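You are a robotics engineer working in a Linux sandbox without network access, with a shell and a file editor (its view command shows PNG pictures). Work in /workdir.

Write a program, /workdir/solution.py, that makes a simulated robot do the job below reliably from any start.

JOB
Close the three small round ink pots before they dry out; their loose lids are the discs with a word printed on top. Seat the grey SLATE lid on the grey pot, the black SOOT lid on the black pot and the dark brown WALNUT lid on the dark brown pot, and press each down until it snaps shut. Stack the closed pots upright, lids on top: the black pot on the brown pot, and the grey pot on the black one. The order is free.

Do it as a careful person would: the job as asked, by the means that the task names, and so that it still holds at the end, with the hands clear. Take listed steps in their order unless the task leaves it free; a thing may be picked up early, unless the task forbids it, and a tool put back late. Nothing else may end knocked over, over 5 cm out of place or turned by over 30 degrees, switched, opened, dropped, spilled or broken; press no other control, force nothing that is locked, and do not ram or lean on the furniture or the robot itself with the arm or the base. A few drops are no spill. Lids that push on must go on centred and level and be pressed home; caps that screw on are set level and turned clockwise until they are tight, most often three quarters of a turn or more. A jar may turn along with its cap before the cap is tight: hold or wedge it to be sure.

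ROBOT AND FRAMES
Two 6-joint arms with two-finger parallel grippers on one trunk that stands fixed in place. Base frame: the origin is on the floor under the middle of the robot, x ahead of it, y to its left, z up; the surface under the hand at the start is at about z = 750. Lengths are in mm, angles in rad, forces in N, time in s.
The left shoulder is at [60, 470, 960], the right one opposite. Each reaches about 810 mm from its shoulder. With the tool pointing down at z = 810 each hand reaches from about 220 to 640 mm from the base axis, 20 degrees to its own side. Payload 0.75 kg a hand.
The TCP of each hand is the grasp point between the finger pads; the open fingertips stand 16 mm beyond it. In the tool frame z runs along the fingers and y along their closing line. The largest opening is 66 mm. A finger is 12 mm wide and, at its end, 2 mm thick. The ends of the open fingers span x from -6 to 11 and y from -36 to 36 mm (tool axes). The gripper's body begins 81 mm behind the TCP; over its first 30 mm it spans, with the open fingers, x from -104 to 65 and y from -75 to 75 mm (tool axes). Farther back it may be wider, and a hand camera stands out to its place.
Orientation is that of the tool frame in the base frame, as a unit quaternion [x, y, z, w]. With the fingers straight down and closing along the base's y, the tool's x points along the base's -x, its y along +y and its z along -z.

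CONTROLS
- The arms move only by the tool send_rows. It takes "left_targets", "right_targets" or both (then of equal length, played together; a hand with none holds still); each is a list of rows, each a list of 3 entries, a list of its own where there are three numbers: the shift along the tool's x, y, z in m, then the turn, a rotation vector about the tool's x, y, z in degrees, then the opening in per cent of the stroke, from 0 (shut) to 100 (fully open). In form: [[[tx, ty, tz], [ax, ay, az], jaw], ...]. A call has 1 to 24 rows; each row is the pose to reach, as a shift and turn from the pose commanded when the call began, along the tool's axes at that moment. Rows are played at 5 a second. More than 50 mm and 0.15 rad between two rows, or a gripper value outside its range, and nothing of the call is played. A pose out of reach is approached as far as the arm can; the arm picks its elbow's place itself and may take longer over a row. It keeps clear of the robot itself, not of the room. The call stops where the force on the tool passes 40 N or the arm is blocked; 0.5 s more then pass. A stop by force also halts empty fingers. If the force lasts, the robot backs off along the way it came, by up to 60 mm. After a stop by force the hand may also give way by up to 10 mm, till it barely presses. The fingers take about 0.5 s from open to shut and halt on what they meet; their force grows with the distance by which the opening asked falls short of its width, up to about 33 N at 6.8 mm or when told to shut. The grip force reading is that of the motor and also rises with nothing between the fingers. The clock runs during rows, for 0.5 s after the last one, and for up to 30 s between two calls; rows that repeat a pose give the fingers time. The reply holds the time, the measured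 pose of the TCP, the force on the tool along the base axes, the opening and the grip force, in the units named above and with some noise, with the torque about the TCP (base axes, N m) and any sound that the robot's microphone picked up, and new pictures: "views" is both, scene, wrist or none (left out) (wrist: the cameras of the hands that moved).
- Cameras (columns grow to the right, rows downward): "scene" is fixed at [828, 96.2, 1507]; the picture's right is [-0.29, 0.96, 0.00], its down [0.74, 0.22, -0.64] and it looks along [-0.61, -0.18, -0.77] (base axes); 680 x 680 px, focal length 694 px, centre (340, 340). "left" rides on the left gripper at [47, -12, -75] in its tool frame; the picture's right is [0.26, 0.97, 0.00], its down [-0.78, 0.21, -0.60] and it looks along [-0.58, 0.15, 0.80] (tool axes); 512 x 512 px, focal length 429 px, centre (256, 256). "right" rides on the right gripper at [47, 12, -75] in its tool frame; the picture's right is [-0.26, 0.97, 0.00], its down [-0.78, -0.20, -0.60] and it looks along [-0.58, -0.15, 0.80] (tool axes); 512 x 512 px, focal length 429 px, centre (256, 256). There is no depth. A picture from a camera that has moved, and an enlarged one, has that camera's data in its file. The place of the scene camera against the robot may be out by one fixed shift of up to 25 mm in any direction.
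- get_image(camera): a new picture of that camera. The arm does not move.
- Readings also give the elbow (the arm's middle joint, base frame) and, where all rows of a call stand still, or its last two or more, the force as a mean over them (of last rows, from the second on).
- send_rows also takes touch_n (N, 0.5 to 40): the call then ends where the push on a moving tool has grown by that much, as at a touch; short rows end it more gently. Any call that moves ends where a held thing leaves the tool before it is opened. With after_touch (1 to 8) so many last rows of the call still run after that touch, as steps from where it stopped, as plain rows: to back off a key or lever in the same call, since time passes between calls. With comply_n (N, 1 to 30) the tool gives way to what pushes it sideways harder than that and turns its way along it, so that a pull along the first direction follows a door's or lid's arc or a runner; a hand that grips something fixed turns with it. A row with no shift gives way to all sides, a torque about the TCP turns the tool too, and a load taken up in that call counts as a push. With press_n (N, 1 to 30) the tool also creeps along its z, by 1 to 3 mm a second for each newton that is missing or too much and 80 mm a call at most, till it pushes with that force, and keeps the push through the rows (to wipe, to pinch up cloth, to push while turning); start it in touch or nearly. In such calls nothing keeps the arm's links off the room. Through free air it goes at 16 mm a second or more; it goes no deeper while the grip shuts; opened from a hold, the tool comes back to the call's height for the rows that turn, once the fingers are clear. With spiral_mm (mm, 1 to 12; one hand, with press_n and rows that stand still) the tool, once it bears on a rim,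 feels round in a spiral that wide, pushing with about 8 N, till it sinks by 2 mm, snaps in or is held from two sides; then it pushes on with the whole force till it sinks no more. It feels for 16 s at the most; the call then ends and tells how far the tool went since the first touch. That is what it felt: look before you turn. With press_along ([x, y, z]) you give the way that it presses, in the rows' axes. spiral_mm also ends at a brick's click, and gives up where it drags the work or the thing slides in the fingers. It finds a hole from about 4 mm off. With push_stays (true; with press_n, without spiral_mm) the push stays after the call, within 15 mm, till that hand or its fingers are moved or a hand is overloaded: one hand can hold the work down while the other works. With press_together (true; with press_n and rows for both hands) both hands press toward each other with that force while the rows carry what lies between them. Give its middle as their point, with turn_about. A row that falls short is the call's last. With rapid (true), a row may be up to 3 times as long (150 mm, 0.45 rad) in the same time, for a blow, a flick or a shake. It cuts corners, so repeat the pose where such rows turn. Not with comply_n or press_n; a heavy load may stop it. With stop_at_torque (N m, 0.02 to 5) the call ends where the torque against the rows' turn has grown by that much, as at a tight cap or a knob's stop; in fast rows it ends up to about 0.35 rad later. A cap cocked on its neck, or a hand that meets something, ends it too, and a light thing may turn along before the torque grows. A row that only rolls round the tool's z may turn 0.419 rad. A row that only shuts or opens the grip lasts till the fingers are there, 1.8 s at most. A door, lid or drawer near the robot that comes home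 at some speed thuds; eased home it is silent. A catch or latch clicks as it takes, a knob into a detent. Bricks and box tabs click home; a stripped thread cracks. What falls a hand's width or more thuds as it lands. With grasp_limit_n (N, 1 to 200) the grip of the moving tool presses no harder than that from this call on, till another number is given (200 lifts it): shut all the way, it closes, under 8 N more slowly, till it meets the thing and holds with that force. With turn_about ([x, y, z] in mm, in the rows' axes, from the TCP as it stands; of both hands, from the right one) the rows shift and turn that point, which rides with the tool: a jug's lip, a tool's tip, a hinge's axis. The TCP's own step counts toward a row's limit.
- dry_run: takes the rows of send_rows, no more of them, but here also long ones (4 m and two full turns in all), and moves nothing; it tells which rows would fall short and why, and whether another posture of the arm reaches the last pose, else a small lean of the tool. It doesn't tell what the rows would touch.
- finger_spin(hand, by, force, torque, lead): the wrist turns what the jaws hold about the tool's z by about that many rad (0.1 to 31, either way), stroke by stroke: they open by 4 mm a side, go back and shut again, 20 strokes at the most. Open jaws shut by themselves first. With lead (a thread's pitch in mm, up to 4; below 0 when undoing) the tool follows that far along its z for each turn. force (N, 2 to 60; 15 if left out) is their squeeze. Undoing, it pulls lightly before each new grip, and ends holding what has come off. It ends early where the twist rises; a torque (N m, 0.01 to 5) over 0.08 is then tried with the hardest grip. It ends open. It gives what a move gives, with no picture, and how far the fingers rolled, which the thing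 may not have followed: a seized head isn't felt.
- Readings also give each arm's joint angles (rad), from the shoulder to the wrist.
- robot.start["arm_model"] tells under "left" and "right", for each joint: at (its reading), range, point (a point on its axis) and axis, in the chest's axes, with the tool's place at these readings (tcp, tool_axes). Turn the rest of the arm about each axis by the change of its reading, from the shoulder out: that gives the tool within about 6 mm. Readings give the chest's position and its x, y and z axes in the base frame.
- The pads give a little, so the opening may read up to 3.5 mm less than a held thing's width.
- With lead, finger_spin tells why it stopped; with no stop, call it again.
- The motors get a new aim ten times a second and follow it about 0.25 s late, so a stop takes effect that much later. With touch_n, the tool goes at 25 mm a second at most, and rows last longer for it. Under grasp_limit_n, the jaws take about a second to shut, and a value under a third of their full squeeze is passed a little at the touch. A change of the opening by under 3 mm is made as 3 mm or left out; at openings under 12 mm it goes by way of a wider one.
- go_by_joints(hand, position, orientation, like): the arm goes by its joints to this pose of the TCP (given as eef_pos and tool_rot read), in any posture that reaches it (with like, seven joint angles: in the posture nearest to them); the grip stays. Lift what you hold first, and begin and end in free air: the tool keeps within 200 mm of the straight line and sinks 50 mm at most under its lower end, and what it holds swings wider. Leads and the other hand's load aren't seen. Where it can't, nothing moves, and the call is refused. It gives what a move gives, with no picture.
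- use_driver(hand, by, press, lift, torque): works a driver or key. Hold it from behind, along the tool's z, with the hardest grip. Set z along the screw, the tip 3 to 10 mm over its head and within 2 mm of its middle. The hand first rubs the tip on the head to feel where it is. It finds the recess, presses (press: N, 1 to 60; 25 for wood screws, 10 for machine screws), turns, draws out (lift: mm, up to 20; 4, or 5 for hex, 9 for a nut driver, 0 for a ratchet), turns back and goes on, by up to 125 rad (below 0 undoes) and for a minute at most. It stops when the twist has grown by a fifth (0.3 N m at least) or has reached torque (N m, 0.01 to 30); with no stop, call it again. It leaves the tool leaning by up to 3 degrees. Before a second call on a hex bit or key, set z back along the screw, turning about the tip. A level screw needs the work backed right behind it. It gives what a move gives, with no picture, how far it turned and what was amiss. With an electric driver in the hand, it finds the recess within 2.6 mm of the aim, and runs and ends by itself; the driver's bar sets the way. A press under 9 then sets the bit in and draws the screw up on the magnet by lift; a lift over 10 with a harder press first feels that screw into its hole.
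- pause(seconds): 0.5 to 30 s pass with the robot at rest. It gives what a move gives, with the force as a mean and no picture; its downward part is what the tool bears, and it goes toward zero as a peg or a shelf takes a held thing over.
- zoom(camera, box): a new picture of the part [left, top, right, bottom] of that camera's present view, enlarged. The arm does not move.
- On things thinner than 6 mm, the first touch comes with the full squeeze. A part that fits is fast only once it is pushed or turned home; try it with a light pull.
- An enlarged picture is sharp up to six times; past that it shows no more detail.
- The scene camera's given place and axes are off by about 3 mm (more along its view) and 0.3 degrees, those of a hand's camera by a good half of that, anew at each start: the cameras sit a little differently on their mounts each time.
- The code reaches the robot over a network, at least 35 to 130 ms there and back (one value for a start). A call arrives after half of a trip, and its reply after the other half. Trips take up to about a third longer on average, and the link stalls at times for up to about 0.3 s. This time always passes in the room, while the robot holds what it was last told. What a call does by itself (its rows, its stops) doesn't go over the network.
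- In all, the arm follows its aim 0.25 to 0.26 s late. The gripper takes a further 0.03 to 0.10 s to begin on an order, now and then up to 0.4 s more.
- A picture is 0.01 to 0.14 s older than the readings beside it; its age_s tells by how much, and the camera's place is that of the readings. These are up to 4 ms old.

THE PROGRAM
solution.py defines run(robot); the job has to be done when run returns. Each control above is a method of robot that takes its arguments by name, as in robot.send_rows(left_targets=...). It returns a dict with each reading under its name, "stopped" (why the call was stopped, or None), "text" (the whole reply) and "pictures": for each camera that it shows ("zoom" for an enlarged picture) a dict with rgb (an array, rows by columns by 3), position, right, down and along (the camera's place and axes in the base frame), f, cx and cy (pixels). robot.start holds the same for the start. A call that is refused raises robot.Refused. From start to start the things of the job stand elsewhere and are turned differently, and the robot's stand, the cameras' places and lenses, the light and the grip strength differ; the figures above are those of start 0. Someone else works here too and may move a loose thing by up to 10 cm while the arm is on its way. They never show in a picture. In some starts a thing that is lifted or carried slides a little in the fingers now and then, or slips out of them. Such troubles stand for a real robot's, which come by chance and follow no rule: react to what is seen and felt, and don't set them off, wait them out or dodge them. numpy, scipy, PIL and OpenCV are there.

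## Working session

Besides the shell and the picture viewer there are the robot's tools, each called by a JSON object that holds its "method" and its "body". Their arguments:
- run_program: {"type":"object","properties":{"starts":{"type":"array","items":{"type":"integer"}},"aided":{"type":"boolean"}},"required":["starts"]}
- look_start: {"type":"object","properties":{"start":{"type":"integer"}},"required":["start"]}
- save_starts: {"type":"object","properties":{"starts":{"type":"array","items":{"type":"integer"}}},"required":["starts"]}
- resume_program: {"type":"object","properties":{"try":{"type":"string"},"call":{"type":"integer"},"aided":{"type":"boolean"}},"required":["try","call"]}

Start 0 reads:
clock: 0.0
left_eef_pos: [336.5, 110.2, 985.8]
left_tool_rot: [0.001, 1.0, 0.006, -0.003]
left_ft_force: [0.0, -0.1, -0.4]
left_moment: [-0.05, 0.0, -0.02]
left_opening: 65.9
left_finger_force: 0.0
left_joint angles: [0.916, 0.349, 0.0, 1.342, 0.0, 1.466, 0.913]
left_elbow: [156.9, 344.0, 1221.9]
right_eef_pos: [331.3, -123.5, 994.7]
right_tool_rot: [0.0, 1.0, -0.004, -0.003]
right_ft_force: [0.5, -0.4, -0.8]
right_moment: [0.03, -0.03, -0.01]
right_opening: 65.9
right_finger_force: 0.1
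right_joint angles: [0.906, 0.297, 0.0, 1.393, 0.0, 1.464, 0.904]
right_elbow: [149.1, -355.9, 1230.0]
chest position: [0.1, 0.0, 960.1]
chest axes: [[1.0, -0.0002, 0.0], [0.0002, 1.0, 0.0], [0.0, 0.0, 1.0]]
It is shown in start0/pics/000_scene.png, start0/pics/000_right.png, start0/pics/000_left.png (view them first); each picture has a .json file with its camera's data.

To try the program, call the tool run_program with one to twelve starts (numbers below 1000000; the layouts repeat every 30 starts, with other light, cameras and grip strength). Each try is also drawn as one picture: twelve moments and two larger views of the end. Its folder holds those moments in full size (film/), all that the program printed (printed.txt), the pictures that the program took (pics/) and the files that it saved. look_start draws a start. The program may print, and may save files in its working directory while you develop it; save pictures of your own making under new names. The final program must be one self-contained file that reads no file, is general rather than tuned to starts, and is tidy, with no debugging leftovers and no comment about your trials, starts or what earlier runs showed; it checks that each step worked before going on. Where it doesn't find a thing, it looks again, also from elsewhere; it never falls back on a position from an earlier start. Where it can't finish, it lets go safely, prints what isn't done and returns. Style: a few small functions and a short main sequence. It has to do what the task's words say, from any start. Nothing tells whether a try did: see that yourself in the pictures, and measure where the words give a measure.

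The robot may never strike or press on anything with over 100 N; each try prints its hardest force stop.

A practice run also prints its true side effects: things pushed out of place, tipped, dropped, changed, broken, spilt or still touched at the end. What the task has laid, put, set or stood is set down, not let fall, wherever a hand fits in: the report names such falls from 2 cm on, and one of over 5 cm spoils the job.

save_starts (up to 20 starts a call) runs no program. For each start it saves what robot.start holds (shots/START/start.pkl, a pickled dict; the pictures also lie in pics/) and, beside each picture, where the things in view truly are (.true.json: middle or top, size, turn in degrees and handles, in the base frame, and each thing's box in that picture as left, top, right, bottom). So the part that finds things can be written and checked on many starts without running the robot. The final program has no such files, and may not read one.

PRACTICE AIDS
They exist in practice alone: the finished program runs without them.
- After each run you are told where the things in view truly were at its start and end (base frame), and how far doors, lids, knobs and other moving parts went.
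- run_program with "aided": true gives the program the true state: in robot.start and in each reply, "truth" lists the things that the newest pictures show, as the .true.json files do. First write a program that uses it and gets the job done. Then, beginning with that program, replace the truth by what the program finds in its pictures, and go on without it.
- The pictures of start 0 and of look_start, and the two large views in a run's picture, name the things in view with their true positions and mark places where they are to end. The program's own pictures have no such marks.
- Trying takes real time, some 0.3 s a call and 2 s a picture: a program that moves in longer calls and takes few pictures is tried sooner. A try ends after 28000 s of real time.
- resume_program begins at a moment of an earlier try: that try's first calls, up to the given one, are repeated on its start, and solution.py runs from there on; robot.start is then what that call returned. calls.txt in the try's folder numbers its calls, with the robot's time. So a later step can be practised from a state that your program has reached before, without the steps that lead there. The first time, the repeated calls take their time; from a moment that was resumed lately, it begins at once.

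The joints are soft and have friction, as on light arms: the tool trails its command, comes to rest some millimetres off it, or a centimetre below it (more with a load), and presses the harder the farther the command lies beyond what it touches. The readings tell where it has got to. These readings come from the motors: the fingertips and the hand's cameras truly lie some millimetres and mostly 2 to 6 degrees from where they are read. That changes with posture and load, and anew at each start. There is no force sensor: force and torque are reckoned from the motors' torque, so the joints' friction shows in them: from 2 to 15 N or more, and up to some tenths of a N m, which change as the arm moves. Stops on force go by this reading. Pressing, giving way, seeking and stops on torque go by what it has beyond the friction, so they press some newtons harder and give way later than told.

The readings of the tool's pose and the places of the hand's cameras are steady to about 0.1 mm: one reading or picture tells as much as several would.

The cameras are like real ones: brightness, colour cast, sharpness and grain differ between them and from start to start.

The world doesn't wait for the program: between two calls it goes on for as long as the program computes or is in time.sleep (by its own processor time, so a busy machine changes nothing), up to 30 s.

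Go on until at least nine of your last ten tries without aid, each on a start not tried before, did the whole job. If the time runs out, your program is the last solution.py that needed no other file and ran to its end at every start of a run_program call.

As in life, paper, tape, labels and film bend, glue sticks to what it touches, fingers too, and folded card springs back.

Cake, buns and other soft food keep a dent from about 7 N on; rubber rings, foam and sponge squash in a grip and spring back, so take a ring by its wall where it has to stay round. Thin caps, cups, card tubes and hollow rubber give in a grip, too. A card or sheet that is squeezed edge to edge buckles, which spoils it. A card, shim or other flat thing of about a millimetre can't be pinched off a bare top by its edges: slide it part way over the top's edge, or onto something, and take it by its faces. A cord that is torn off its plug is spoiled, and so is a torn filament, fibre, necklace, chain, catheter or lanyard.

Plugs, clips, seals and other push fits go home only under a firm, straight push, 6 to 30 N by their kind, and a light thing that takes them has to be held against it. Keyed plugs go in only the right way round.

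```bash
cd /workdir; ls -laR . | head -50; cat start0/pics/*.json; nproc; free -g; python3 -c "import cv2, scipy, numpy; print(cv2.__version__, scipy.__version__, numpy.__version__)"
```

```text
.:
total 16
drwxr-xr-x  4 agent agent 4096 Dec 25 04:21 .
drwxr-xr-x 22 root  root  4096 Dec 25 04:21 ..
drwxr-xr-x  2 agent agent 4096 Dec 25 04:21 pics
drwxr-xr-x  3 agent agent 4096 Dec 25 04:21 start0

./pics:
total 8
drwxr-xr-x 2 agent agent 4096 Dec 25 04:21 .
drwxr-xr-x 4 agent agent 4096 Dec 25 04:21 ..

./start0:
total 12
drwxr-xr-x 3 agent agent 4096 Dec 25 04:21 .
drwxr-xr-x 4 agent agent 4096 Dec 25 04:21 ..
drwxr-xr-x 2 agent agent 4096 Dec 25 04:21 pics

./start0/pics:
total 1408
drwxr-xr-x 2 agent agent   4096 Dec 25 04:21 .
drwxr-xr-x 3 agent agent   4096 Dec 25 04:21 ..
-rw-r--r-- 1 agent agent    193 Jan  1  1970 000_left.json
-rw-r--r-- 1 agent agent 340433 Jan  1  1970 000_left.png
-rw-r--r-- 1 agent agent    198 Jan  1  1970 000_right.json
-rw-r--r-- 1 agent agent 410244 Jan  1  1970 000_right.png
-rw-r--r-- 1 agent agent    195 Jan  1  1970 000_scene.json
-rw-r--r-- 1 agent agent 663046 Jan  1  1970 000_scene.png
{"position": [289.5, 96.8, 1061.9], "right": [-0.2535, 0.9673, 0.0146], "down": [0.781, 0.1958, 0.5931], "along": [0.5707, 0.1618, -0.805], "f": 429.3, "cx": 256.0, "cy": 256.0, "age_s": 0.021}{"position": [284.4, -109.9, 1069.4], "right": [0.2554, 0.9668, -0.0096], "down": [0.7801, -0.2002, 0.5927], "along": [0.5711, -0.1589, -0.8054], "f": 429.3, "cx": 256.0, "cy": 256.0, "age_s": 0.04}{"position": [828.0, 96.2, 1507.0], "right": [-0.2856, 0.9583, 0.0], "down": [0.7355, 0.2192, -0.6411], "along": [-0.6144, -0.1831, -0.7675], "f": 694.3, "cx": 340.0, "cy": 340.0, "age_s": 0.031}2
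               total        used        free      shared  buff/cache   available
Mem:               3           0           3           0           0           3
Swap:              0           0           0
4.12.0 1.16.1 2.3.5
```

View /workdir/start0/pics/000_scene.png

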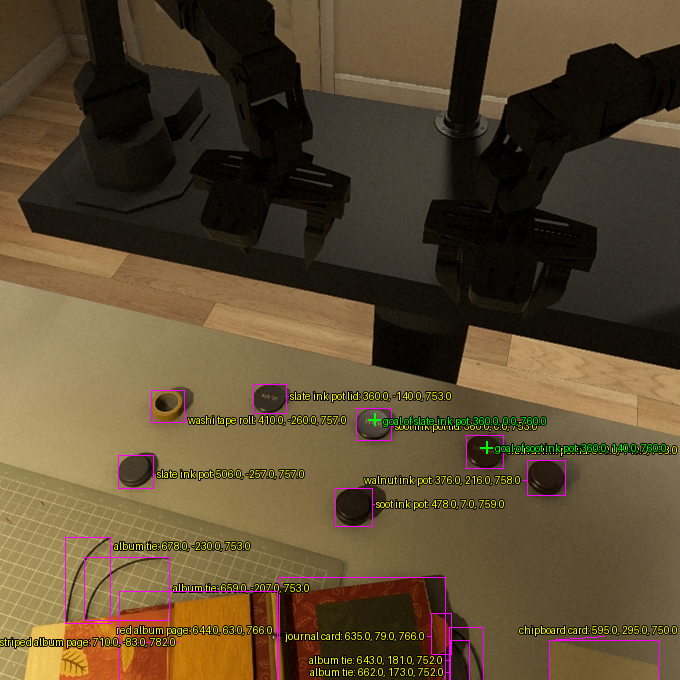

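View /workdir/start0/pics/000_left.png

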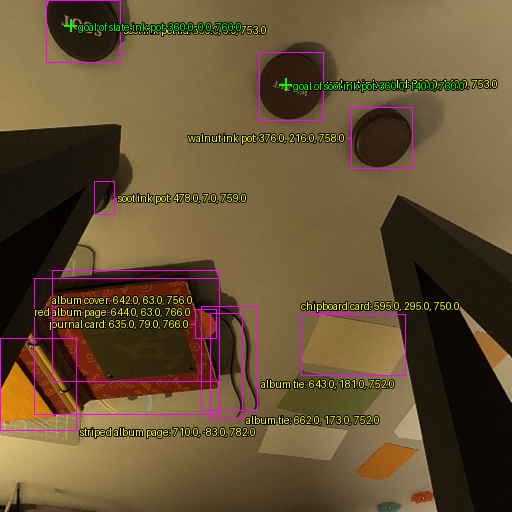

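View /workdir/start0/pics/000_right.png

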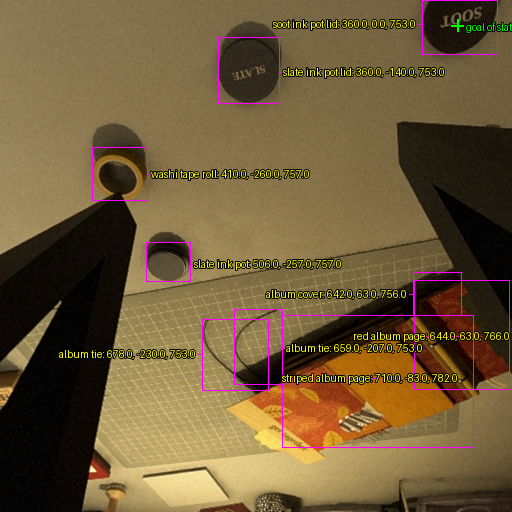

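{"method": "save_starts", "body": {"starts": [0,1,2,3,4,5,6,7,8,9,10,11,12,13,14,15,16,17,18,19]}}

```text
shots/0: start.pkl, pics/000_scene.true.json, pics/000_right.true.json, pics/000_left.true.json
shots/1: start.pkl, pics/000_scene.true.json, pics/000_right.true.json, pics/000_left.true.json
shots/2: start.pkl, pics/000_scene.true.json, pics/000_right.true.json, pics/000_left.true.json
shots/3: start.pkl, pics/000_scene.true.json, pics/000_right.true.json, pics/000_left.true.json
shots/4: start.pkl, pics/000_scene.true.json, pics/000_right.true.json, pics/000_left.true.json
shots/5: start.pkl, pics/000_scene.true.json, pics/000_right.true.json, pics/000_left.true.json
shots/6: start.pkl, pics/000_scene.true.json, pics/000_right.true.json, pics/000_left.true.json
shots/7: start.pkl, pics/000_scene.true.json, pics/000_right.true.json, pics/000_left.true.json
shots/8: start.pkl, pics/000_scene.true.json, pics/000_right.true.json, pics/000_left.true.json
shots/9: start.pkl, pics/000_scene.true.json, pics/000_right.true.json, pics/000_left.true.json
shots/10: start.pkl, pics/000_scene.true.json, pics/000_right.true.json, pics/000_left.true.json
shots/11: start.pkl, pics/000_scene.true.json, pics/000_right.true.json, pics/000_left.true.json
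shots/12: start.pkl, pics/000_scene.true.json, pics/000_right.true.json, pics/000_left.true.json
shots/13: start.pkl, pics/000_scene.true.json, pics/000_right.true.json, pics/000_left.true.json
shots/14: start.pkl, pics/000_scene.true.json, pics/000_right.true.json, pics/000_left.true.json
shots/15: start.pkl, pics/000_scene.true.json, pics/000_right.true.json, pics/000_left.true.json
shots/16: start.pkl, pics/000_scene.true.json, pics/000_right.true.json, pics/000_left.true.json
shots/17: start.pkl, pics/000_scene.true.json, pics/000_right.true.json, pics/000_left.true.json
shots/18: start.pkl, pics/000_scene.true.json, pics/000_right.true.json, pics/000_left.true.json
shots/19: start.pkl, pics/000_scene.true.json, pics/000_right.true.json, pics/000_left.true.json
```

```bash
cd /workdir; ls shots/0 shots/0/pics; cat shots/0/pics/000_scene.true.json; echo; python3 -c "
import pickle
s=pickle.load(open('shots/0/start.pkl','rb'))
for k,v in s.items():
    if k=='pictures':
        for c,p in v.items(): print(c,{a:(b if a!='rgb' else b.shape) for a,b in p.items()})
    else: print(k,repr(v))
"
```

```text
shots/0:
pics
start.pkl

shots/0/pics:
000_left.json
000_left.png
000_left.true.json
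000_right.json
000_right.png
000_right.true.json
000_scene.json
000_scene.png
000_scene.true.json
{"time_s": 0.0, "things": [{"name": "walnut ink pot", "centre": [376.0, 216.0, 758.0], "size": [43.0, 43.0, 16.0], "yaw": 160.0, "tilt": 0, "foot_top_z": [750.0, 766.0], "box": [527, 460, 565, 495]}, {"name": "soot ink pot", "centre": [478.0, 7.0, 759.0], "size": [43.0, 43.0, 18.0], "yaw": -116.0, "tilt": 0, "foot_top_z": [750.0, 768.0], "box": [335, 488, 372, 526]}, {"name": "slate ink pot", "centre": [506.0, -257.0, 757.0], "size": [41.0, 41.0, 14.0], "yaw": -66.0, "tilt": 0, "foot_top_z": [750.0, 764.0], "box": [118, 455, 153, 488]}, {"name": "walnut ink pot lid", "centre": [360.0, 140.0, 753.0], "size": [44.0, 44.0, 7.0], "yaw": -90.0, "tilt": 0, "foot_top_z": [750.0, 757.0], "box": [466, 435, 503, 468]}, {"name": "soot ink pot lid", "centre": [360.0, 0.0, 753.0], "size": [44.0, 44.0, 7.0], "yaw": -90.0, "tilt": 0, "foot_top_z": [750.0, 757.0], "box": [356, 408, 391, 440]}, {"name": "slate ink pot lid", "centre": [360.0, -140.0, 753.0], "size": [42.0, 42.0, 7.0], "yaw": -90.0, "tilt": 0, "foot_top_z": [750.0, 757.0], "box": [253, 384, 286, 413]}, {"name": "washi tape roll", "centre": [410.0, -260.0, 757.0], "size": [40.0, 40.0, 15.0], "yaw": -90.0, "tilt": 0, "foot_top_z": [750.0, 765.0], "box": [151, 390, 184, 422]}, {"name": "journal card", "centre": [635.0, 79.0, 766.0], "size": [150.0, 136.0, 1.0], "yaw": 114.0, "tilt": 179, "foot_top_z": [765.0, 767.0], "handles": [[590.0, 132.0, 765.0]], "box": [431, 613, 451, 654]}, {"name": "red album page", "centre": [644.0, 63.0, 766.0], "handles": [[569.0, 109.0, 766.0]], "moves": "turns", "axis": [-0.91, -0.41, 0.0], "pivot": [675.0, -10.0, 779.0], "now": 180.5, "shut_open": [0.0, 180.0], "box": [279, 577, 445, 680]}, {"name":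 "album cover", "centre": [642.0, 63.0, 756.0], "handles": [[569.0, 109.0, 757.0]], "moves": "turns", "axis": [-0.91, -0.41, 0.0], "pivot": [675.0, -10.0, 779.0], "now": 180.5, "shut_open": [0.0, 180.0]}, {"name": "album tie", "centre": [643.0, 181.0, 752.0], "corners": [[732.0, 220.0, 751.0], [732.0, 220.0, 751.0], [580.0, 145.0, 752.0], [585.0, 122.0, 756.0]], "top_z": 756.0, "box": [449, 627, 483, 680]}, {"name": "chipboard card", "centre": [595.0, 295.0, 750.0], "size": [105.0, 74.0, 1.0], "yaw": -87.0, "tilt": 0, "foot_top_z": [750.0, 751.0], "box": [549, 640, 659, 680]}, {"name": "album tie", "centre": [662.0, 173.0, 752.0], "corners": [[754.0, 203.0, 751.0], [754.0, 203.0, 751.0], [590.0, 139.0, 752.0], [592.0, 125.0, 756.0]], "top_z": 756.0, "box": [450, 640, 469, 680]}, {"name": "album tie", "centre": [659.0, -207.0, 753.0], "corners": [[709.0, -206.0, 753.0], [713.0, -165.0, 755.0], [593.0, -172.0, 753.0], [619.0, -218.0, 753.0]], "top_z": 755.0, "box": [84, 557, 169, 620]}, {"name": "striped album page", "centre": [710.0, -83.0, 782.0], "handles": [[693.0, -168.0, 782.0]], "moves": "turns", "axis": [-0.91, -0.41, 0.0], "pivot": [675.0, -10.0, 779.0], "now": -0.0, "shut_open": [0.0, 180.0], "box": [119, 591, 277, 680]}, {"name": "album tie", "centre": [678.0, -230.0, 753.0], "corners": [[729.0, -200.0, 753.0], [720.0, -162.0, 755.0], [590.0, -246.0, 753.0], [615.0, -258.0, 753.0]], "top_z": 755.0, "box": [65, 537, 110, 623]}]}
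stopped None
text 'clock: 0.0\nleft_eef_pos: [336.5, 110.2, 985.8]\nleft_tool_rot: [0.001, 1.0, 0.006, -0.003]\nleft_ft_force: [0.0, -0.1, -0.4]\nleft_moment: [-0.05, 0.0, -0.02]\nleft_opening: 65.9\nleft_finger_force: 0.0\nleft_joint angles: [0.916, 0.349, 0.0, 1.342, 0.0, 1.466, 0.913]\nleft_elbow: [156.9, 344.0, 1221.9]\nright_eef_pos: [331.3, -123.5, 994.7]\nright_tool_rot: [0.0, 1.0, -0.004, -0.003]\nright_ft_force: [0.5, -0.4, -0.8]\nright_moment: [0.03, -0.03, -0.01]\nright_opening: 65.9\nright_finger_force: 0.1\nright_joint angles: [0.906, 0.297, 0.0, 1.393, 0.0, 1.464, 0.904]\nright_elbow: [149.1, -355.9, 1230.0]\nchest position: [0.1, 0.0, 960.1]\nchest axes: [[1.0, -0.0002, 0.0], [0.0002, 1.0, 0.0], [0.0, 0.0, 1.0]]'
clock 0.0
left_eef_pos [336.5, 110.2, 985.8]
left_tool_rot [0.001, 1.0, 0.006, -0.003]
left_ft_force [0.0, -0.1, -0.4]
left_moment [-0.05, 0.0, -0.02]
left_opening 65.9
left_finger_force 0.0
left_joint angles [0.916, 0.349, 0.0, 1.342, 0.0, 1.466, 0.913]
left_elbow [156.9, 344.0, 1221.9]
right_eef_pos [331.3, -123.5, 994.7]
right_tool_rot [0.0, 1.0, -0.004, -0.003]
right_ft_force [0.5, -0.4, -0.8]
right_moment [0.03, -0.03, -0.01]
right_opening 65.9
right_finger_force 0.1
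right_joint angles [0.906, 0.297, 0.0, 1.393, 0.0, 1.464, 0.904]
right_elbow [149.1, -355.9, 1230.0]
chest position [0.1, 0.0, 960.1]
chest axes [[1.0, -0.0002, 0.0], [0.0002, 1.0, 0.0], [0.0, 0.0, 1.0]]
scene {'position': array([ 828. ,   96.2, 1507. ]), 'right': array([-0.2856,  0.9583,  0.    ]), 'down': array([ 0.7355,  0.2192, -0.6411]), 'along': array([-0.6144, -0.1831, -0.7675]), 'f': 694.3, 'cx': 340.0, 'cy': 340.0, 'age_s': 0.031, 'rgb': (680, 680, 3)}
right {'position': array([ 284.4, -109.9, 1069.4]), 'right': array([ 0.2554,  0.9668, -0.0096]), 'down': array([ 0.7801, -0.2002,  0.5927]), 'along': array([ 0.5711, -0.1589, -0.8054]), 'f': 429.3, 'cx': 256.0, 'cy': 256.0, 'age_s': 0.04, 'rgb': (512, 512, 3)}
left {'position': array([ 289.5,   96.8, 1061.9]), 'right': array([-0.2535,  0.9673,  0.0146]), 'down': array([0.781 , 0.1958, 0.5931]), 'along': array([ 0.5707,  0.1618, -0.805 ]), 'f': 429.3, 'cx': 256.0, 'cy': 256.0, 'age_s': 0.021, 'rgb': (512, 512, 3)}
arm_model {'left': {'at': [0.91612, 0.34924, 0.0, 1.34129, -0.0007, 1.4652, 0.91316], 'range': [[-3.05433, 3.05433], [-1.81514, 1.22173], [0.0, 0.0], [0.03491, 3.10669], [-3.05433, 3.05433], [-1.8326, 2.19911], [-3.05433, 3.05433]], 'point': [[60.0, 470.0, -48.0], [60.0, 470.0, 0.0], [60.0, 470.0, 0.0], [156.6, 344.2, 261.5], [277.5, 186.6, 237.6], [337.9, 107.9, 225.6], [337.1, 109.1, 120.9]], 'axis': [[0.0, 0.0, -1.0], [0.7933, 0.6089, 0.0], [0.0, 0.0, 0.0], [0.7933, 0.6089, 0.0], [-0.6045, 0.7876, 0.1196], [0.7933, 0.6088, 0.0007], [0.0081, -0.0118, 0.9999]], 'slides': [False, False, False, False, False, False, False], 'tcp': [336.4, 110.2, 25.9], 'tool_axes': [[-1.0, 0.0023, 0.0074], [0.0024, 0.9999, 0.0118], [-0.0073, 0.0118, -0.9999]]}, 'right': {'at': [0.90635, 0.29636, 0.0, 1.39207, 0.00017, 1.46468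, 0.9046], 'range': [[-3.05433, 3.05433], [-1.81514, 1.22173], [0.0, 0.0], [0.03491, 3.10669], [-3.05433, 3.05433], [-1.8326, 2.19911], [-3.05433, 3.05433]], 'point': [[60.0, -470.0, -48.1], [60.0, -470.0, 0.0], [60.0, -470.0, 0.0], [149.2, -356.2, 269.5], [271.6, -199.8, 246.1], [332.9, -121.7, 234.3], [332.1, -122.6, 129.6]], 'axis': [[0.0, 0.0, 1.0], [-0.7872, 0.6167, 0.0], [0.0, 0.0, 0.0], [-0.7872, 0.6167, 0.0], [0.6124, 0.7818, -0.1174], [-0.7872, 0.6167, 0.0002], [-0.0072, -0.009, -0.9999]], 'slides': [False, False, False, False, False, False, False], 'tcp': [331.5, -123.5, 34.6], 'tool_axes': [[-1.0, -0.0008, 0.0064], [-0.0009, 1.0, -0.009], [-0.0064, -0.009, -0.9999]]}}
```

{"method": "save_starts", "body": {"starts": [20,21,22,23,24,25,26,27,28,29,30,31,32,33,34,35,36,37,38,39]}}

```text
shots/20: start.pkl, pics/000_scene.true.json, pics/000_right.true.json, pics/000_left.true.json
shots/21: start.pkl, pics/000_scene.true.json, pics/000_right.true.json, pics/000_left.true.json
shots/22: start.pkl, pics/000_scene.true.json, pics/000_right.true.json, pics/000_left.true.json
shots/23: start.pkl, pics/000_scene.true.json, pics/000_right.true.json, pics/000_left.true.json
shots/24: start.pkl, pics/000_scene.true.json, pics/000_right.true.json, pics/000_left.true.json
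shots/25: start.pkl, pics/000_scene.true.json, pics/000_right.true.json, pics/000_left.true.json
shots/26: start.pkl, pics/000_scene.true.json, pics/000_right.true.json, pics/000_left.true.json
shots/27: start.pkl, pics/000_scene.true.json, pics/000_right.true.json, pics/000_left.true.json
shots/28: start.pkl, pics/000_scene.true.json, pics/000_right.true.json, pics/000_left.true.json
shots/29: start.pkl, pics/000_scene.true.json, pics/000_right.true.json, pics/000_left.true.json
shots/30: start.pkl, pics/000_scene.true.json, pics/000_right.true.json, pics/000_left.true.json
shots/31: start.pkl, pics/000_scene.true.json, pics/000_right.true.json, pics/000_left.true.json
shots/32: start.pkl, pics/000_scene.true.json, pics/000_right.true.json, pics/000_left.true.json
shots/33: start.pkl, pics/000_scene.true.json, pics/000_right.true.json, pics/000_left.true.json
shots/34: start.pkl, pics/000_scene.true.json, pics/000_right.true.json, pics/000_left.true.json
shots/35: start.pkl, pics/000_scene.true.json, pics/000_right.true.json, pics/000_left.true.json
shots/36: start.pkl, pics/000_scene.true.json, pics/000_right.true.json, pics/000_left.true.json
shots/37: start.pkl, pics/000_scene.true.json, pics/000_right.true.json, pics/000_left.true.json
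shots/38: start.pkl, pics/000_scene.true.json, pics/000_right.true.json, pics/000_left.true.json
shots/39: start.pkl, pics/000_scene.true.json, pics/000_right.true.json, pics/000_left.true.json
```

```bash
cd /workdir; mkdir -p dev; cat > dev/summ.py <<'E'
import pickle, json, numpy as np
for s in range(40):
    T={}
    for c in ['scene','left','right']:
        for t in json.load(open(f'shots/{s}/pics/000_{c}.true.json'))['things']:
            T.setdefault(t['name'],t)
    st=pickle.load(open(f'shots/{s}/start.pkl','rb'))
    print(s, 'scene',st['pictures']['scene']['position'], round(st['pictures']['scene']['f']), 'L',st['left_eef_pos'],'R',st['right_eef_pos'], st['chest position'])
    for n in T:
        if 'ink' in n or 'washi' in n: print('    ',n,T[n]['centre'],T[n]['size'],T[n]['yaw'],T[n]['tilt'],T[n]['foot_top_z'])
    print('    ',[n for n in T if not('ink' in n or 'washi' in n)])
E
python3 dev/summ.py | head -150
```

```text
0 scene [ 828.    96.2 1507. ] 694 L [336.5, 110.2, 985.8] R [331.3, -123.5, 994.7] [0.1, 0.0, 960.1]
     walnut ink pot [376.0, 216.0, 758.0] [43.0, 43.0, 16.0] 160.0 0 [750.0, 766.0]
     soot ink pot [478.0, 7.0, 759.0] [43.0, 43.0, 18.0] -116.0 0 [750.0, 768.0]
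     slate ink pot [506.0, -257.0, 757.0] [41.0, 41.0, 14.0] -66.0 0 [750.0, 764.0]
     walnut ink pot lid [360.0, 140.0, 753.0] [44.0, 44.0, 7.0] -90.0 0 [750.0, 757.0]
     soot ink pot lid [360.0, 0.0, 753.0] [44.0, 44.0, 7.0] -90.0 0 [750.0, 757.0]
     slate ink pot lid [360.0, -140.0, 753.0] [42.0, 42.0, 7.0] -90.0 0 [750.0, 757.0]
     washi tape roll [410.0, -260.0, 757.0] [40.0, 40.0, 15.0] -90.0 0 [750.0, 765.0]
     ['journal card', 'red album page', 'album cover', 'album tie', 'chipboard card', 'striped album page']
1 scene [ -77.9 -496.3 1343.1] 779 L [335.3, 113.1, 1006.0] R [432.9, -200.6, 947.9] [-0.1, 0.1, 959.9]
     walnut ink pot [448.0, 108.0, 758.0] [43.0, 43.0, 16.0] -86.0 0 [750.0, 766.0]
     soot ink pot [383.0, 7.0, 759.0] [43.0, 43.0, 18.0] -163.0 0 [750.0, 768.0]
     slate ink pot [426.0, -182.0, 757.0] [41.0, 41.0, 14.0] -55.0 0 [750.0, 764.0]
     walnut ink pot lid [310.0, 90.0, 753.0] [44.0, 44.0, 7.0] -90.0 0 [750.0, 757.0]
     soot ink pot lid [310.0, -50.0, 753.0] [44.0, 44.0, 7.0] -90.0 0 [750.0, 757.0]
     slate ink pot lid [310.0, -190.0, 753.0] [42.0, 42.0, 7.0] -90.0 0 [750.0, 757.0]
     washi tape roll [360.0, -310.0, 757.0] [40.0, 40.0, 15.0] -90.0 0 [750.0, 765.0]
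     ['album tie', 'striped album page', 'olive album page', 'lace tag', 'brown album page', 'paper bag album', 'grid craft mat', 'floral pull-out card']
2 scene [ 802.   204.  1383.1] 869 L [322.4, 147.0, 1047.7] R [330.9, -126.4, 1029.0] [-0.2, 0.1, 959.9]
     walnut ink pot [489.0, 76.0, 758.0] [43.0, 43.0, 16.0] -99.0 0 [750.0, 766.0]
     soot ink pot [490.0, 4.0, 759.0] [43.0, 43.0, 18.0] 150.0 0 [750.0, 768.0]
     slate ink pot [458.0, -197.0, 757.0] [41.0, 41.0, 14.0] 160.0 0 [750.0, 764.0]
     walnut ink pot lid [360.0, 140.0, 753.0] [44.0, 44.0, 7.0] -90.0 0 [750.0, 757.0]
     soot ink pot lid [360.0, 0.0, 753.0] [44.0, 44.0, 7.0] -90.0 0 [750.0, 757.0]
     slate ink pot lid [360.0, -140.0, 753.0] [42.0, 42.0, 7.0] -90.0 0 [750.0, 757.0]
     washi tape roll [410.0, -260.0, 757.0] [40.0, 40.0, 15.0] -90.0 0 [750.0, 765.0]
     ['journal card', 'chipboard card', 'red album page', 'album tie', 'album cover']
3 scene [ 896.8 -310.5 1316.4] 836 L [408.6, 87.6, 951.3] R [446.7, -348.3, 974.6] [-0.1, 0.1, 959.9]
     walnut ink pot [443.0, -49.0, 758.0] [43.0, 43.0, 16.0] 147.0 0 [750.0, 766.0]
     soot ink pot [337.0, 14.0, 759.0] [43.0, 43.0, 18.0] -66.0 0 [750.0, 768.0]
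     slate ink pot [475.0, -289.0, 757.0] [41.0, 41.0, 14.0] 122.0 0 [750.0, 764.0]
     walnut ink pot lid [360.0, 90.0, 753.0] [44.0, 44.0, 7.0] -90.0 0 [750.0, 757.0]
     soot ink pot lid [360.0, -50.0, 753.0] [44.0, 44.0, 7.0] -90.0 0 [750.0, 757.0]
     washi tape roll [410.0, -310.0, 757.0] [40.0, 40.0, 15.0] -90.0 0 [750.0, 765.0]
     slate ink pot lid [360.0, -190.0, 753.0] [42.0, 42.0, 7.0] -90.0 0 [750.0, 757.0]
     ['journal card', 'red album page', 'album tie', 'chipboard card', 'album cover', 'grid craft mat']
4 scene [ -56.   326.3 1497. ] 737 L [354.7, 221.3, 996.8] R [335.2, -113.1, 983.4] [-0.1, 0.2, 960.1]
     walnut ink pot [363.0, 214.0, 758.0] [43.0, 43.0, 16.0] 140.0 0 [750.0, 766.0]
     soot ink pot [373.0, 56.0, 759.0] [43.0, 43.0, 18.0] -106.0 0 [750.0, 768.0]
     slate ink pot [445.0, -110.0, 757.0] [41.0, 41.0, 14.0] 172.0 0 [750.0, 764.0]
     walnut ink pot lid [310.0, 140.0, 753.0] [44.0, 44.0, 7.0] -90.0 0 [750.0, 757.0]
     soot ink pot lid [310.0, 0.0, 753.0] [44.0, 44.0, 7.0] -90.0 0 [750.0, 757.0]
     slate ink pot lid [310.0, -140.0, 753.0] [42.0, 42.0, 7.0] -90.0 0 [750.0, 757.0]
     washi tape roll [360.0, -260.0, 757.0] [40.0, 40.0, 15.0] -90.0 0 [750.0, 765.0]
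     ['chipboard card', 'album tie', 'journal card', 'chipboard tag', 'red album page', 'album cover', 'striped album page']
5 scene [1043.4 -148.9 1688.5] 934 L [328.3, 132.9, 992.7] R [419.0, -228.4, 945.2] [-0.0, 0.1, 960.0]
     walnut ink pot [464.0, 140.0, 758.0] [43.0, 43.0, 16.0] 167.0 0 [750.0, 766.0]
     soot ink pot [432.0, -13.0, 759.0] [43.0, 43.0, 18.0] 130.0 0 [750.0, 768.0]
     slate ink pot [492.0, -174.0, 757.0] [41.0, 41.0, 14.0] -169.0 0 [750.0, 764.0]
     walnut ink pot lid [360.0, 90.0, 753.0] [44.0, 44.0, 7.0] -90.0 0 [750.0, 757.0]
     soot ink pot lid [360.0, -50.0, 753.0] [44.0, 44.0, 7.0] -90.0 0 [750.0, 757.0]
     slate ink pot lid [360.0, -190.0, 753.0] [42.0, 42.0, 7.0] -90.0 0 [750.0, 757.0]
     washi tape roll [410.0, -310.0, 757.0] [40.0, 40.0, 15.0] -90.0 0 [750.0, 765.0]
     ['album tie', 'striped album page', 'olive album page', 'grid craft mat', 'lace tag', 'brown album page', 'paper bag album', 'floral pull-out card']
6 scene [ 933.3  122.4 1695.7] 934 L [387.2, 157.5, 956.0] R [317.7, -156.4, 1045.2] [0.1, 0.0, 960.1]
     walnut ink pot [437.0, 85.0, 758.0] [43.0, 43.0, 16.0] -78.0 0 [750.0, 766.0]
     soot ink pot [414.0, -20.0, 759.0] [43.0, 43.0, 18.0] 10.0 0 [750.0, 768.0]
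     slate ink pot [378.0, -175.0, 757.0] [41.0, 41.0, 14.0] 100.0 0 [750.0, 764.0]
     walnut ink pot lid [310.0, 90.0, 753.0] [44.0, 44.0, 7.0] -90.0 0 [750.0, 757.0]
     soot ink pot lid [310.0, -50.0, 753.0] [44.0, 44.0, 7.0] -90.0 0 [750.0, 757.0]
     slate ink pot lid [310.0, -190.0, 753.0] [42.0, 42.0, 7.0] -90.0 0 [750.0, 757.0]
     washi tape roll [360.0, -310.0, 757.0] [40.0, 40.0, 15.0] -90.0 0 [750.0, 765.0]
     ['chipboard card', 'album tie', 'journal card', 'red album page', 'album cover', 'chipboard tag']
7 scene [ 930.9  143.3 1299. ] 854 L [399.4, 207.5, 997.4] R [393.2, -142.1, 963.6] [-0.1, 0.0, 960.0]
     walnut ink pot [558.0, 136.0, 758.0] [43.0, 43.0, 16.0] 92.0 0 [750.0, 766.0]
     soot ink pot [483.0, 27.0, 759.0] [43.0, 43.0, 18.0] 15.0 0 [750.0, 768.0]
     slate ink pot [433.0, -122.0, 757.0] [41.0, 41.0, 14.0] -145.0 0 [750.0, 764.0]
     walnut ink pot lid [410.0, 90.0, 753.0] [44.0, 44.0, 7.0] -90.0 0 [750.0, 757.0]
     soot ink pot lid [410.0, -50.0, 753.0] [44.0, 44.0, 7.0] -90.0 0 [750.0, 757.0]
     slate ink pot lid [410.0, -190.0, 753.0] [42.0, 42.0, 7.0] -90.0 0 [750.0, 757.0]
     washi tape roll [460.0, -310.0, 757.0] [40.0, 40.0, 15.0] -90.0 0 [750.0, 765.0]
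     ['chipboard card', 'chipboard tag', 'album tie', 'journal card', 'red album page', 'album cover', 'striped album page']
8 scene [ 886.3  271.2 1273.4] 753 L [414.7, 54.6, 952.2] R [362.1, -209.3, 1025.4] [-0.1, -0.1, 960.0]
     walnut ink pot [468.0, 15.0, 758.0] [43.0, 43.0, 16.0] -9.0 0 [750.0, 766.0]
     soot ink pot [465.0, -69.0, 759.0] [43.0, 43.0, 18.0] 68.0 0 [750.0, 768.0]
     slate ink pot [512.0, -254.0, 757.0] [41.0, 41.0, 14.0] -68.0 0 [750.0, 764.0]
     walnut ink pot lid [360.0, 90.0, 753.0] [44.0, 44.0, 7.0] -90.0 0 [750.0, 757.0]
     soot ink pot lid [360.0, -50.0, 753.0] [44.0, 44.0, 7.0] -90.0 0 [750.0, 757.0]
     slate ink pot lid [360.0, -190.0, 753.0] [42.0, 42.0, 7.0] -90.0 0 [750.0, 757.0]
     washi tape roll [410.0, -310.0, 757.0] [40.0, 40.0, 15.0] -90.0 0 [750.0, 765.0]
     ['journal card', 'red album page', 'album cover', 'album tie', 'chipboard card', 'lace tag', 'striped album page', 'olive album page']
9 scene [ 863.9  -86.3 1357.8] 934 L [347.0, 68.8, 963.7] R [420.4, -275.8, 991.0] [0.0, -0.0, 960.0]
     walnut ink pot [382.0, 25.0, 758.0] [43.0, 43.0, 16.0] 62.0 0 [750.0, 766.0]
     soot ink pot [456.0, -91.0, 759.0] [43.0, 43.0, 18.0] 128.0 0 [750.0, 768.0]
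     slate ink pot [344.0, -284.0, 757.0] [41.0, 41.0, 14.0] 49.0 0 [750.0, 764.0]
     walnut ink pot lid [360.0, 90.0, 753.0] [44.0, 44.0, 7.0] -90.0 0 [750.0, 757.0]
     soot ink pot lid [360.0, -50.0, 753.0] [44.0, 44.0, 7.0] -90.0 0 [750.0, 757.0]
     washi tape roll [410.0, -310.0, 757.0] [40.0, 40.0, 15.0] -90.0 0 [750.0, 765.0]
     slate ink pot lid [360.0, -190.0, 753.0] [42.0, 42.0, 7.0] -90.0 0 [750.0, 757.0]
     ['album tie', 'journal card', 'red album page', 'album cover', 'chipboard card', 'grid craft mat']
10 scene [ 614.7  352.6 1517.5] 725 L [327.1, 136.4, 1030.2] R [333.0, -120.6, 1031.9] [0.0, 0.1, 960.1]
     walnut ink pot [339.0, 206.0, 758.0] [43.0, 43.0, 16.0] -44.0 0 [750.0, 766.0]
     soot ink pot [471.0, -28.0, 759.0] [43.0, 43.0, 18.0] -57.0 0 [750.0, 768.0]
     slate ink pot [506.0, -106.0, 757.0] [41.0, 41.0, 14.0] -67.0 0 [750.0, 764.0]
     walnut ink pot lid [360.0, 140.0, 753.0] [44.0, 44.0, 7.0] -90.0 0 [750.0, 757.0]
     soot ink pot lid [360.0, 0.0, 753.0] [44.0, 44.0, 7.0] -90.0 0 [750.0, 757.0]
     slate ink pot lid [360.0, -140.0, 753.0] [42.0, 42.0, 7.0] -90.0 0 [750.0, 757.0]
     washi tape roll [410.0, -260.0, 757.0] [40.0, 40.0, 15.0] -90.0 0 [750.0, 765.0]
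     ['journal card', 'red album page', 'chipboard card', 'album cover', 'album tie']
11 scene [ 974.9  476.  1590.9] 934 L [347.0, 69.4, 984.5] R [361.3, -273.7, 942.6] [0.2, -0.1, 960.0]
     walnut ink pot [452.0, 48.0, 758.0] [43.0, 43.0, 16.0] 107.0 0 [750.0, 766.0]
     soot ink pot [445.0, -34.0, 759.0] [43.0, 43.0, 18.0] -156.0 0 [750.0, 768.0]
     slate ink pot [481.0, -319.0, 757.0] [41.0, 41.0, 14.0] 139.0 0 [750.0, 764.0]
     walnut ink pot lid [360.0, 90.0, 753.0] [44.0, 44.0, 7.0] -90.0 0 [750.0, 757.0]
     soot ink pot lid [360.0, -50.0, 753.0] [44.0, 44.0, 7.0] -90.0 0 [750.0, 757.0]
     washi tape roll [410.0, -310.0, 757.0] [40.0, 40.0, 15.0] -90.0 0 [750.0, 765.0]
     slate ink pot lid [360.0, -190.0, 753.0] [42.0, 42.0, 7.0] -90.0 0 [750.0, 757.0]
     ['album tie', 'journal card', 'red album page', 'album cover', 'chipboard card', 'grid craft mat']
12 scene [ 649.9 -528.4 1389.8] 805 L [333.3, 120.0, 1039.2] R [388.5, -153.4, 949.9] [0.1, 0.1, 960.0]
     walnut ink pot [543.0, 126.0, 758.0] [43.0, 43.0, 16.0] -129.0 0 [750.0, 766.0]
     soot ink pot [391.0, -69.0, 759.0] [43.0, 43.0, 18.0] 7.0 0 [750.0, 768.0]
     slate ink pot [560.0, -191.0, 757.0] [41.0, 41.0, 14.0] 160.0 0 [750.0, 764.0]
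     walnut ink pot lid [410.0, 140.0, 753.0] [44.0, 44.0, 7.0] -90.0 0 [750.0, 757.0]
     soot ink pot lid [410.0, 0.0, 753.0] [44.0, 44.0, 7.0] -90.0 0 [750.0, 757.0]
     slate ink pot lid [410.0, -140.0, 753.0] [42.0, 42.0, 7.0] -90.0 0 [750.0, 757.0]
     washi tape roll [460.0, -260.0, 757.0] [40.0, 40.0, 15.0] -90.0 0 [750.0, 765.0]
     ['album tie', 'striped album page', 'olive album page', 'red album page', 'lace tag', 'journal card', 'brown album page', 'paper bag album']
13 scene [1105.2  495.2 1417.8] 934 L [340.8, 95.5, 987.6] R [375.8, -182.8, 970.5] [-0.0, 0.1, 960.1]
     walnut ink pot [510.0, 3.0, 758.0] [43.0, 43.0, 16.0] 158.0 0 [750.0, 766.0]
     soot ink pot [428.0, -116.0, 759.0] [43.0, 43.0, 18.0] -153.0 0 [750.0, 768.0]
     slate ink pot [540.0, -120.0, 757.0] [41.0, 41.0, 14.0] -170.0 0 [750.0, 764.0]
     walnut ink pot lid [410.0, 90.0, 753.0] [44.0, 44.0, 7.0] -90.0 0 [750.0, 757.0]
     soot ink pot lid [410.0, -50.0, 753.0] [44.0, 44.0, 7.0] -90.0 0 [750.0, 757.0]
     slate ink pot lid [410.0, -190.0, 753.0] [42.0, 42.0, 7.0] -90.0 0 [750.0, 757.0]
     washi tape roll [460.0, -310.0, 757.0] [40.0, 40.0, 15.0] -90.0 0 [750.0, 765.0]
     ['album tie', 'chipboard card', 'journal card', 'red album page', 'album cover', 'striped album page', 'olive album page']
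14 scene [ 878.3 -203.3 1263.1] 904 L [374.3, 186.8, 957.1] R [326.2, -137.2, 1026.8] [0.1, -0.0, 960.0]
     walnut ink pot [383.0, 77.0, 758.0] [43.0, 43.0, 16.0] -90.0 0 [750.0, 766.0]
     soot ink pot [491.0, -19.0, 759.0] [43.0, 43.0, 18.0] 132.0 0 [750.0, 768.0]
     slate ink pot [432.0, -148.0, 757.0] [41.0, 41.0, 14.0] -19.0 0 [750.0, 764.0]
     walnut ink pot lid [360.0, 140.0, 753.0] [44.0, 44.0, 7.0] -90.0 0 [750.0, 757.0]
     soot ink pot lid [360.0, 0.0, 753.0] [44.0, 44.0, 7.0] -90.0 0 [750.0, 757.0]
     slate ink pot lid [360.0, -140.0, 753.0] [42.0, 42.0, 7.0] -90.0 0 [750.0, 757.0]
     washi tape roll [410.0, -260.0, 757.0] [40.0, 40.0, 15.0] -90.0 0 [750.0, 765.0]
     ['chipboard card', 'album tie', 'journal card', 'red album page', 'album cover', 'chipboard tag']
15 scene [ 872.3 -187.7 1459.5] 757 L [408.6, 85.2, 955.0] R [403.4, -285.7, 1014.2] [0.1, 0.1, 960.1]
     walnut ink pot [407.0, 209.0, 758.0] [43.0, 43.0, 16.0] -37.0 0 [750.0, 766.0]
     soot ink pot [485.0, -59.0, 759.0] [43.0, 43.0, 18.0] 55.0 0 [750.0, 768.0]
     slate ink pot [489.0, -287.0, 757.0] [41.0, 41.0, 14.0] 48.0 0 [750.0, 764.0]
     walnut ink pot lid [360.0, 90.0, 753.0] [44.0, 44.0, 7.0] -90.0 0 [750.0, 757.0]
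     soot ink pot lid [360.0, -50.0, 753.0] [44.0, 44.0, 7.0] -90.0 0 [750.0, 757.0]
     washi tape roll [410.0, -310.0, 757.0] [40.0, 40.0, 15.0] -90.0 0 [750.0, 765.0]
     slate ink pot lid [360.0, -190.0, 753.0] [42.0, 42.0, 7.0] -90.0 0 [750.0, 757.0]
     ['journal card', 'red album page', 'album tie', 'album cover', 'chipboard card']
16 scene [ 881.7  -29.  1334. ] 863 L [344.4, 80.8, 968.8] R [322.5, -145.5, 1027.4] [-0.1, 0.0, 959.9]
     walnut ink pot [480.0, 120.0, 758.0] [43.0, 43.0, 16.0] 141.0 0 [750.0, 766.0]
     soot ink pot [440.0, -92.0, 759.0] [43.0, 43.0, 18.0] 63.0 0 [750.0, 768.0]
     slate ink pot [434.0, -213.0, 757.0] [41.0, 41.0, 14.0] -46.0 0 [750.0, 764.0]
     walnut ink pot lid [360.0, 40.0, 753.0] [44.0, 44.0, 7.0] -90.0 0 [750.0, 757.0]
     soot ink pot lid [360.0, -100.0, 753.0] [44.0, 44.0, 7.0] -90.0 0 [750.0, 757.0]Traceback (most recent call last):
  File "/workdir/dev/summ.py", line 10, in <module>
    if 'ink' in n or 'washi' in n: print('    ',n,T[n]['centre'],T[n]['size'],T[n]['yaw'],T[n]['tilt'],T[n]['foot_top_z'])
                                   ~~~~~^^^^^^^^^^^^^^^^^^^^^^^^^^^^^^^^^^^^^^^^^^^^^^^^^^^^^^^^^^^^^^^^^^^^^^^^^^^^^^^^^^
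BrokenPipeError: [Errno 32] Broken pipe
```

```bash
cd /workdir; cat > dev/mont.py <<'E'
import pickle, numpy as np, cv2, sys
ims=[]
for s in range(0,12):
    st=pickle.load(open(f'shots/{s}/start.pkl','rb'))
    im=st['pictures']['scene']['rgb'].copy()
    im=cv2.resize(im,(480,480),interpolation=cv2.INTER_AREA)
    cv2.putText(im,str(s),(5,25),0,0.8,(255,255,0),2)
    ims.append(im)
M=np.vstack([np.hstack(ims[i*4:i*4+4]) for i in range(3)])
cv2.imwrite('dev/m.png',M[:,:,::-1])
E
python3 dev/mont.py
```

```text
(no output)
```

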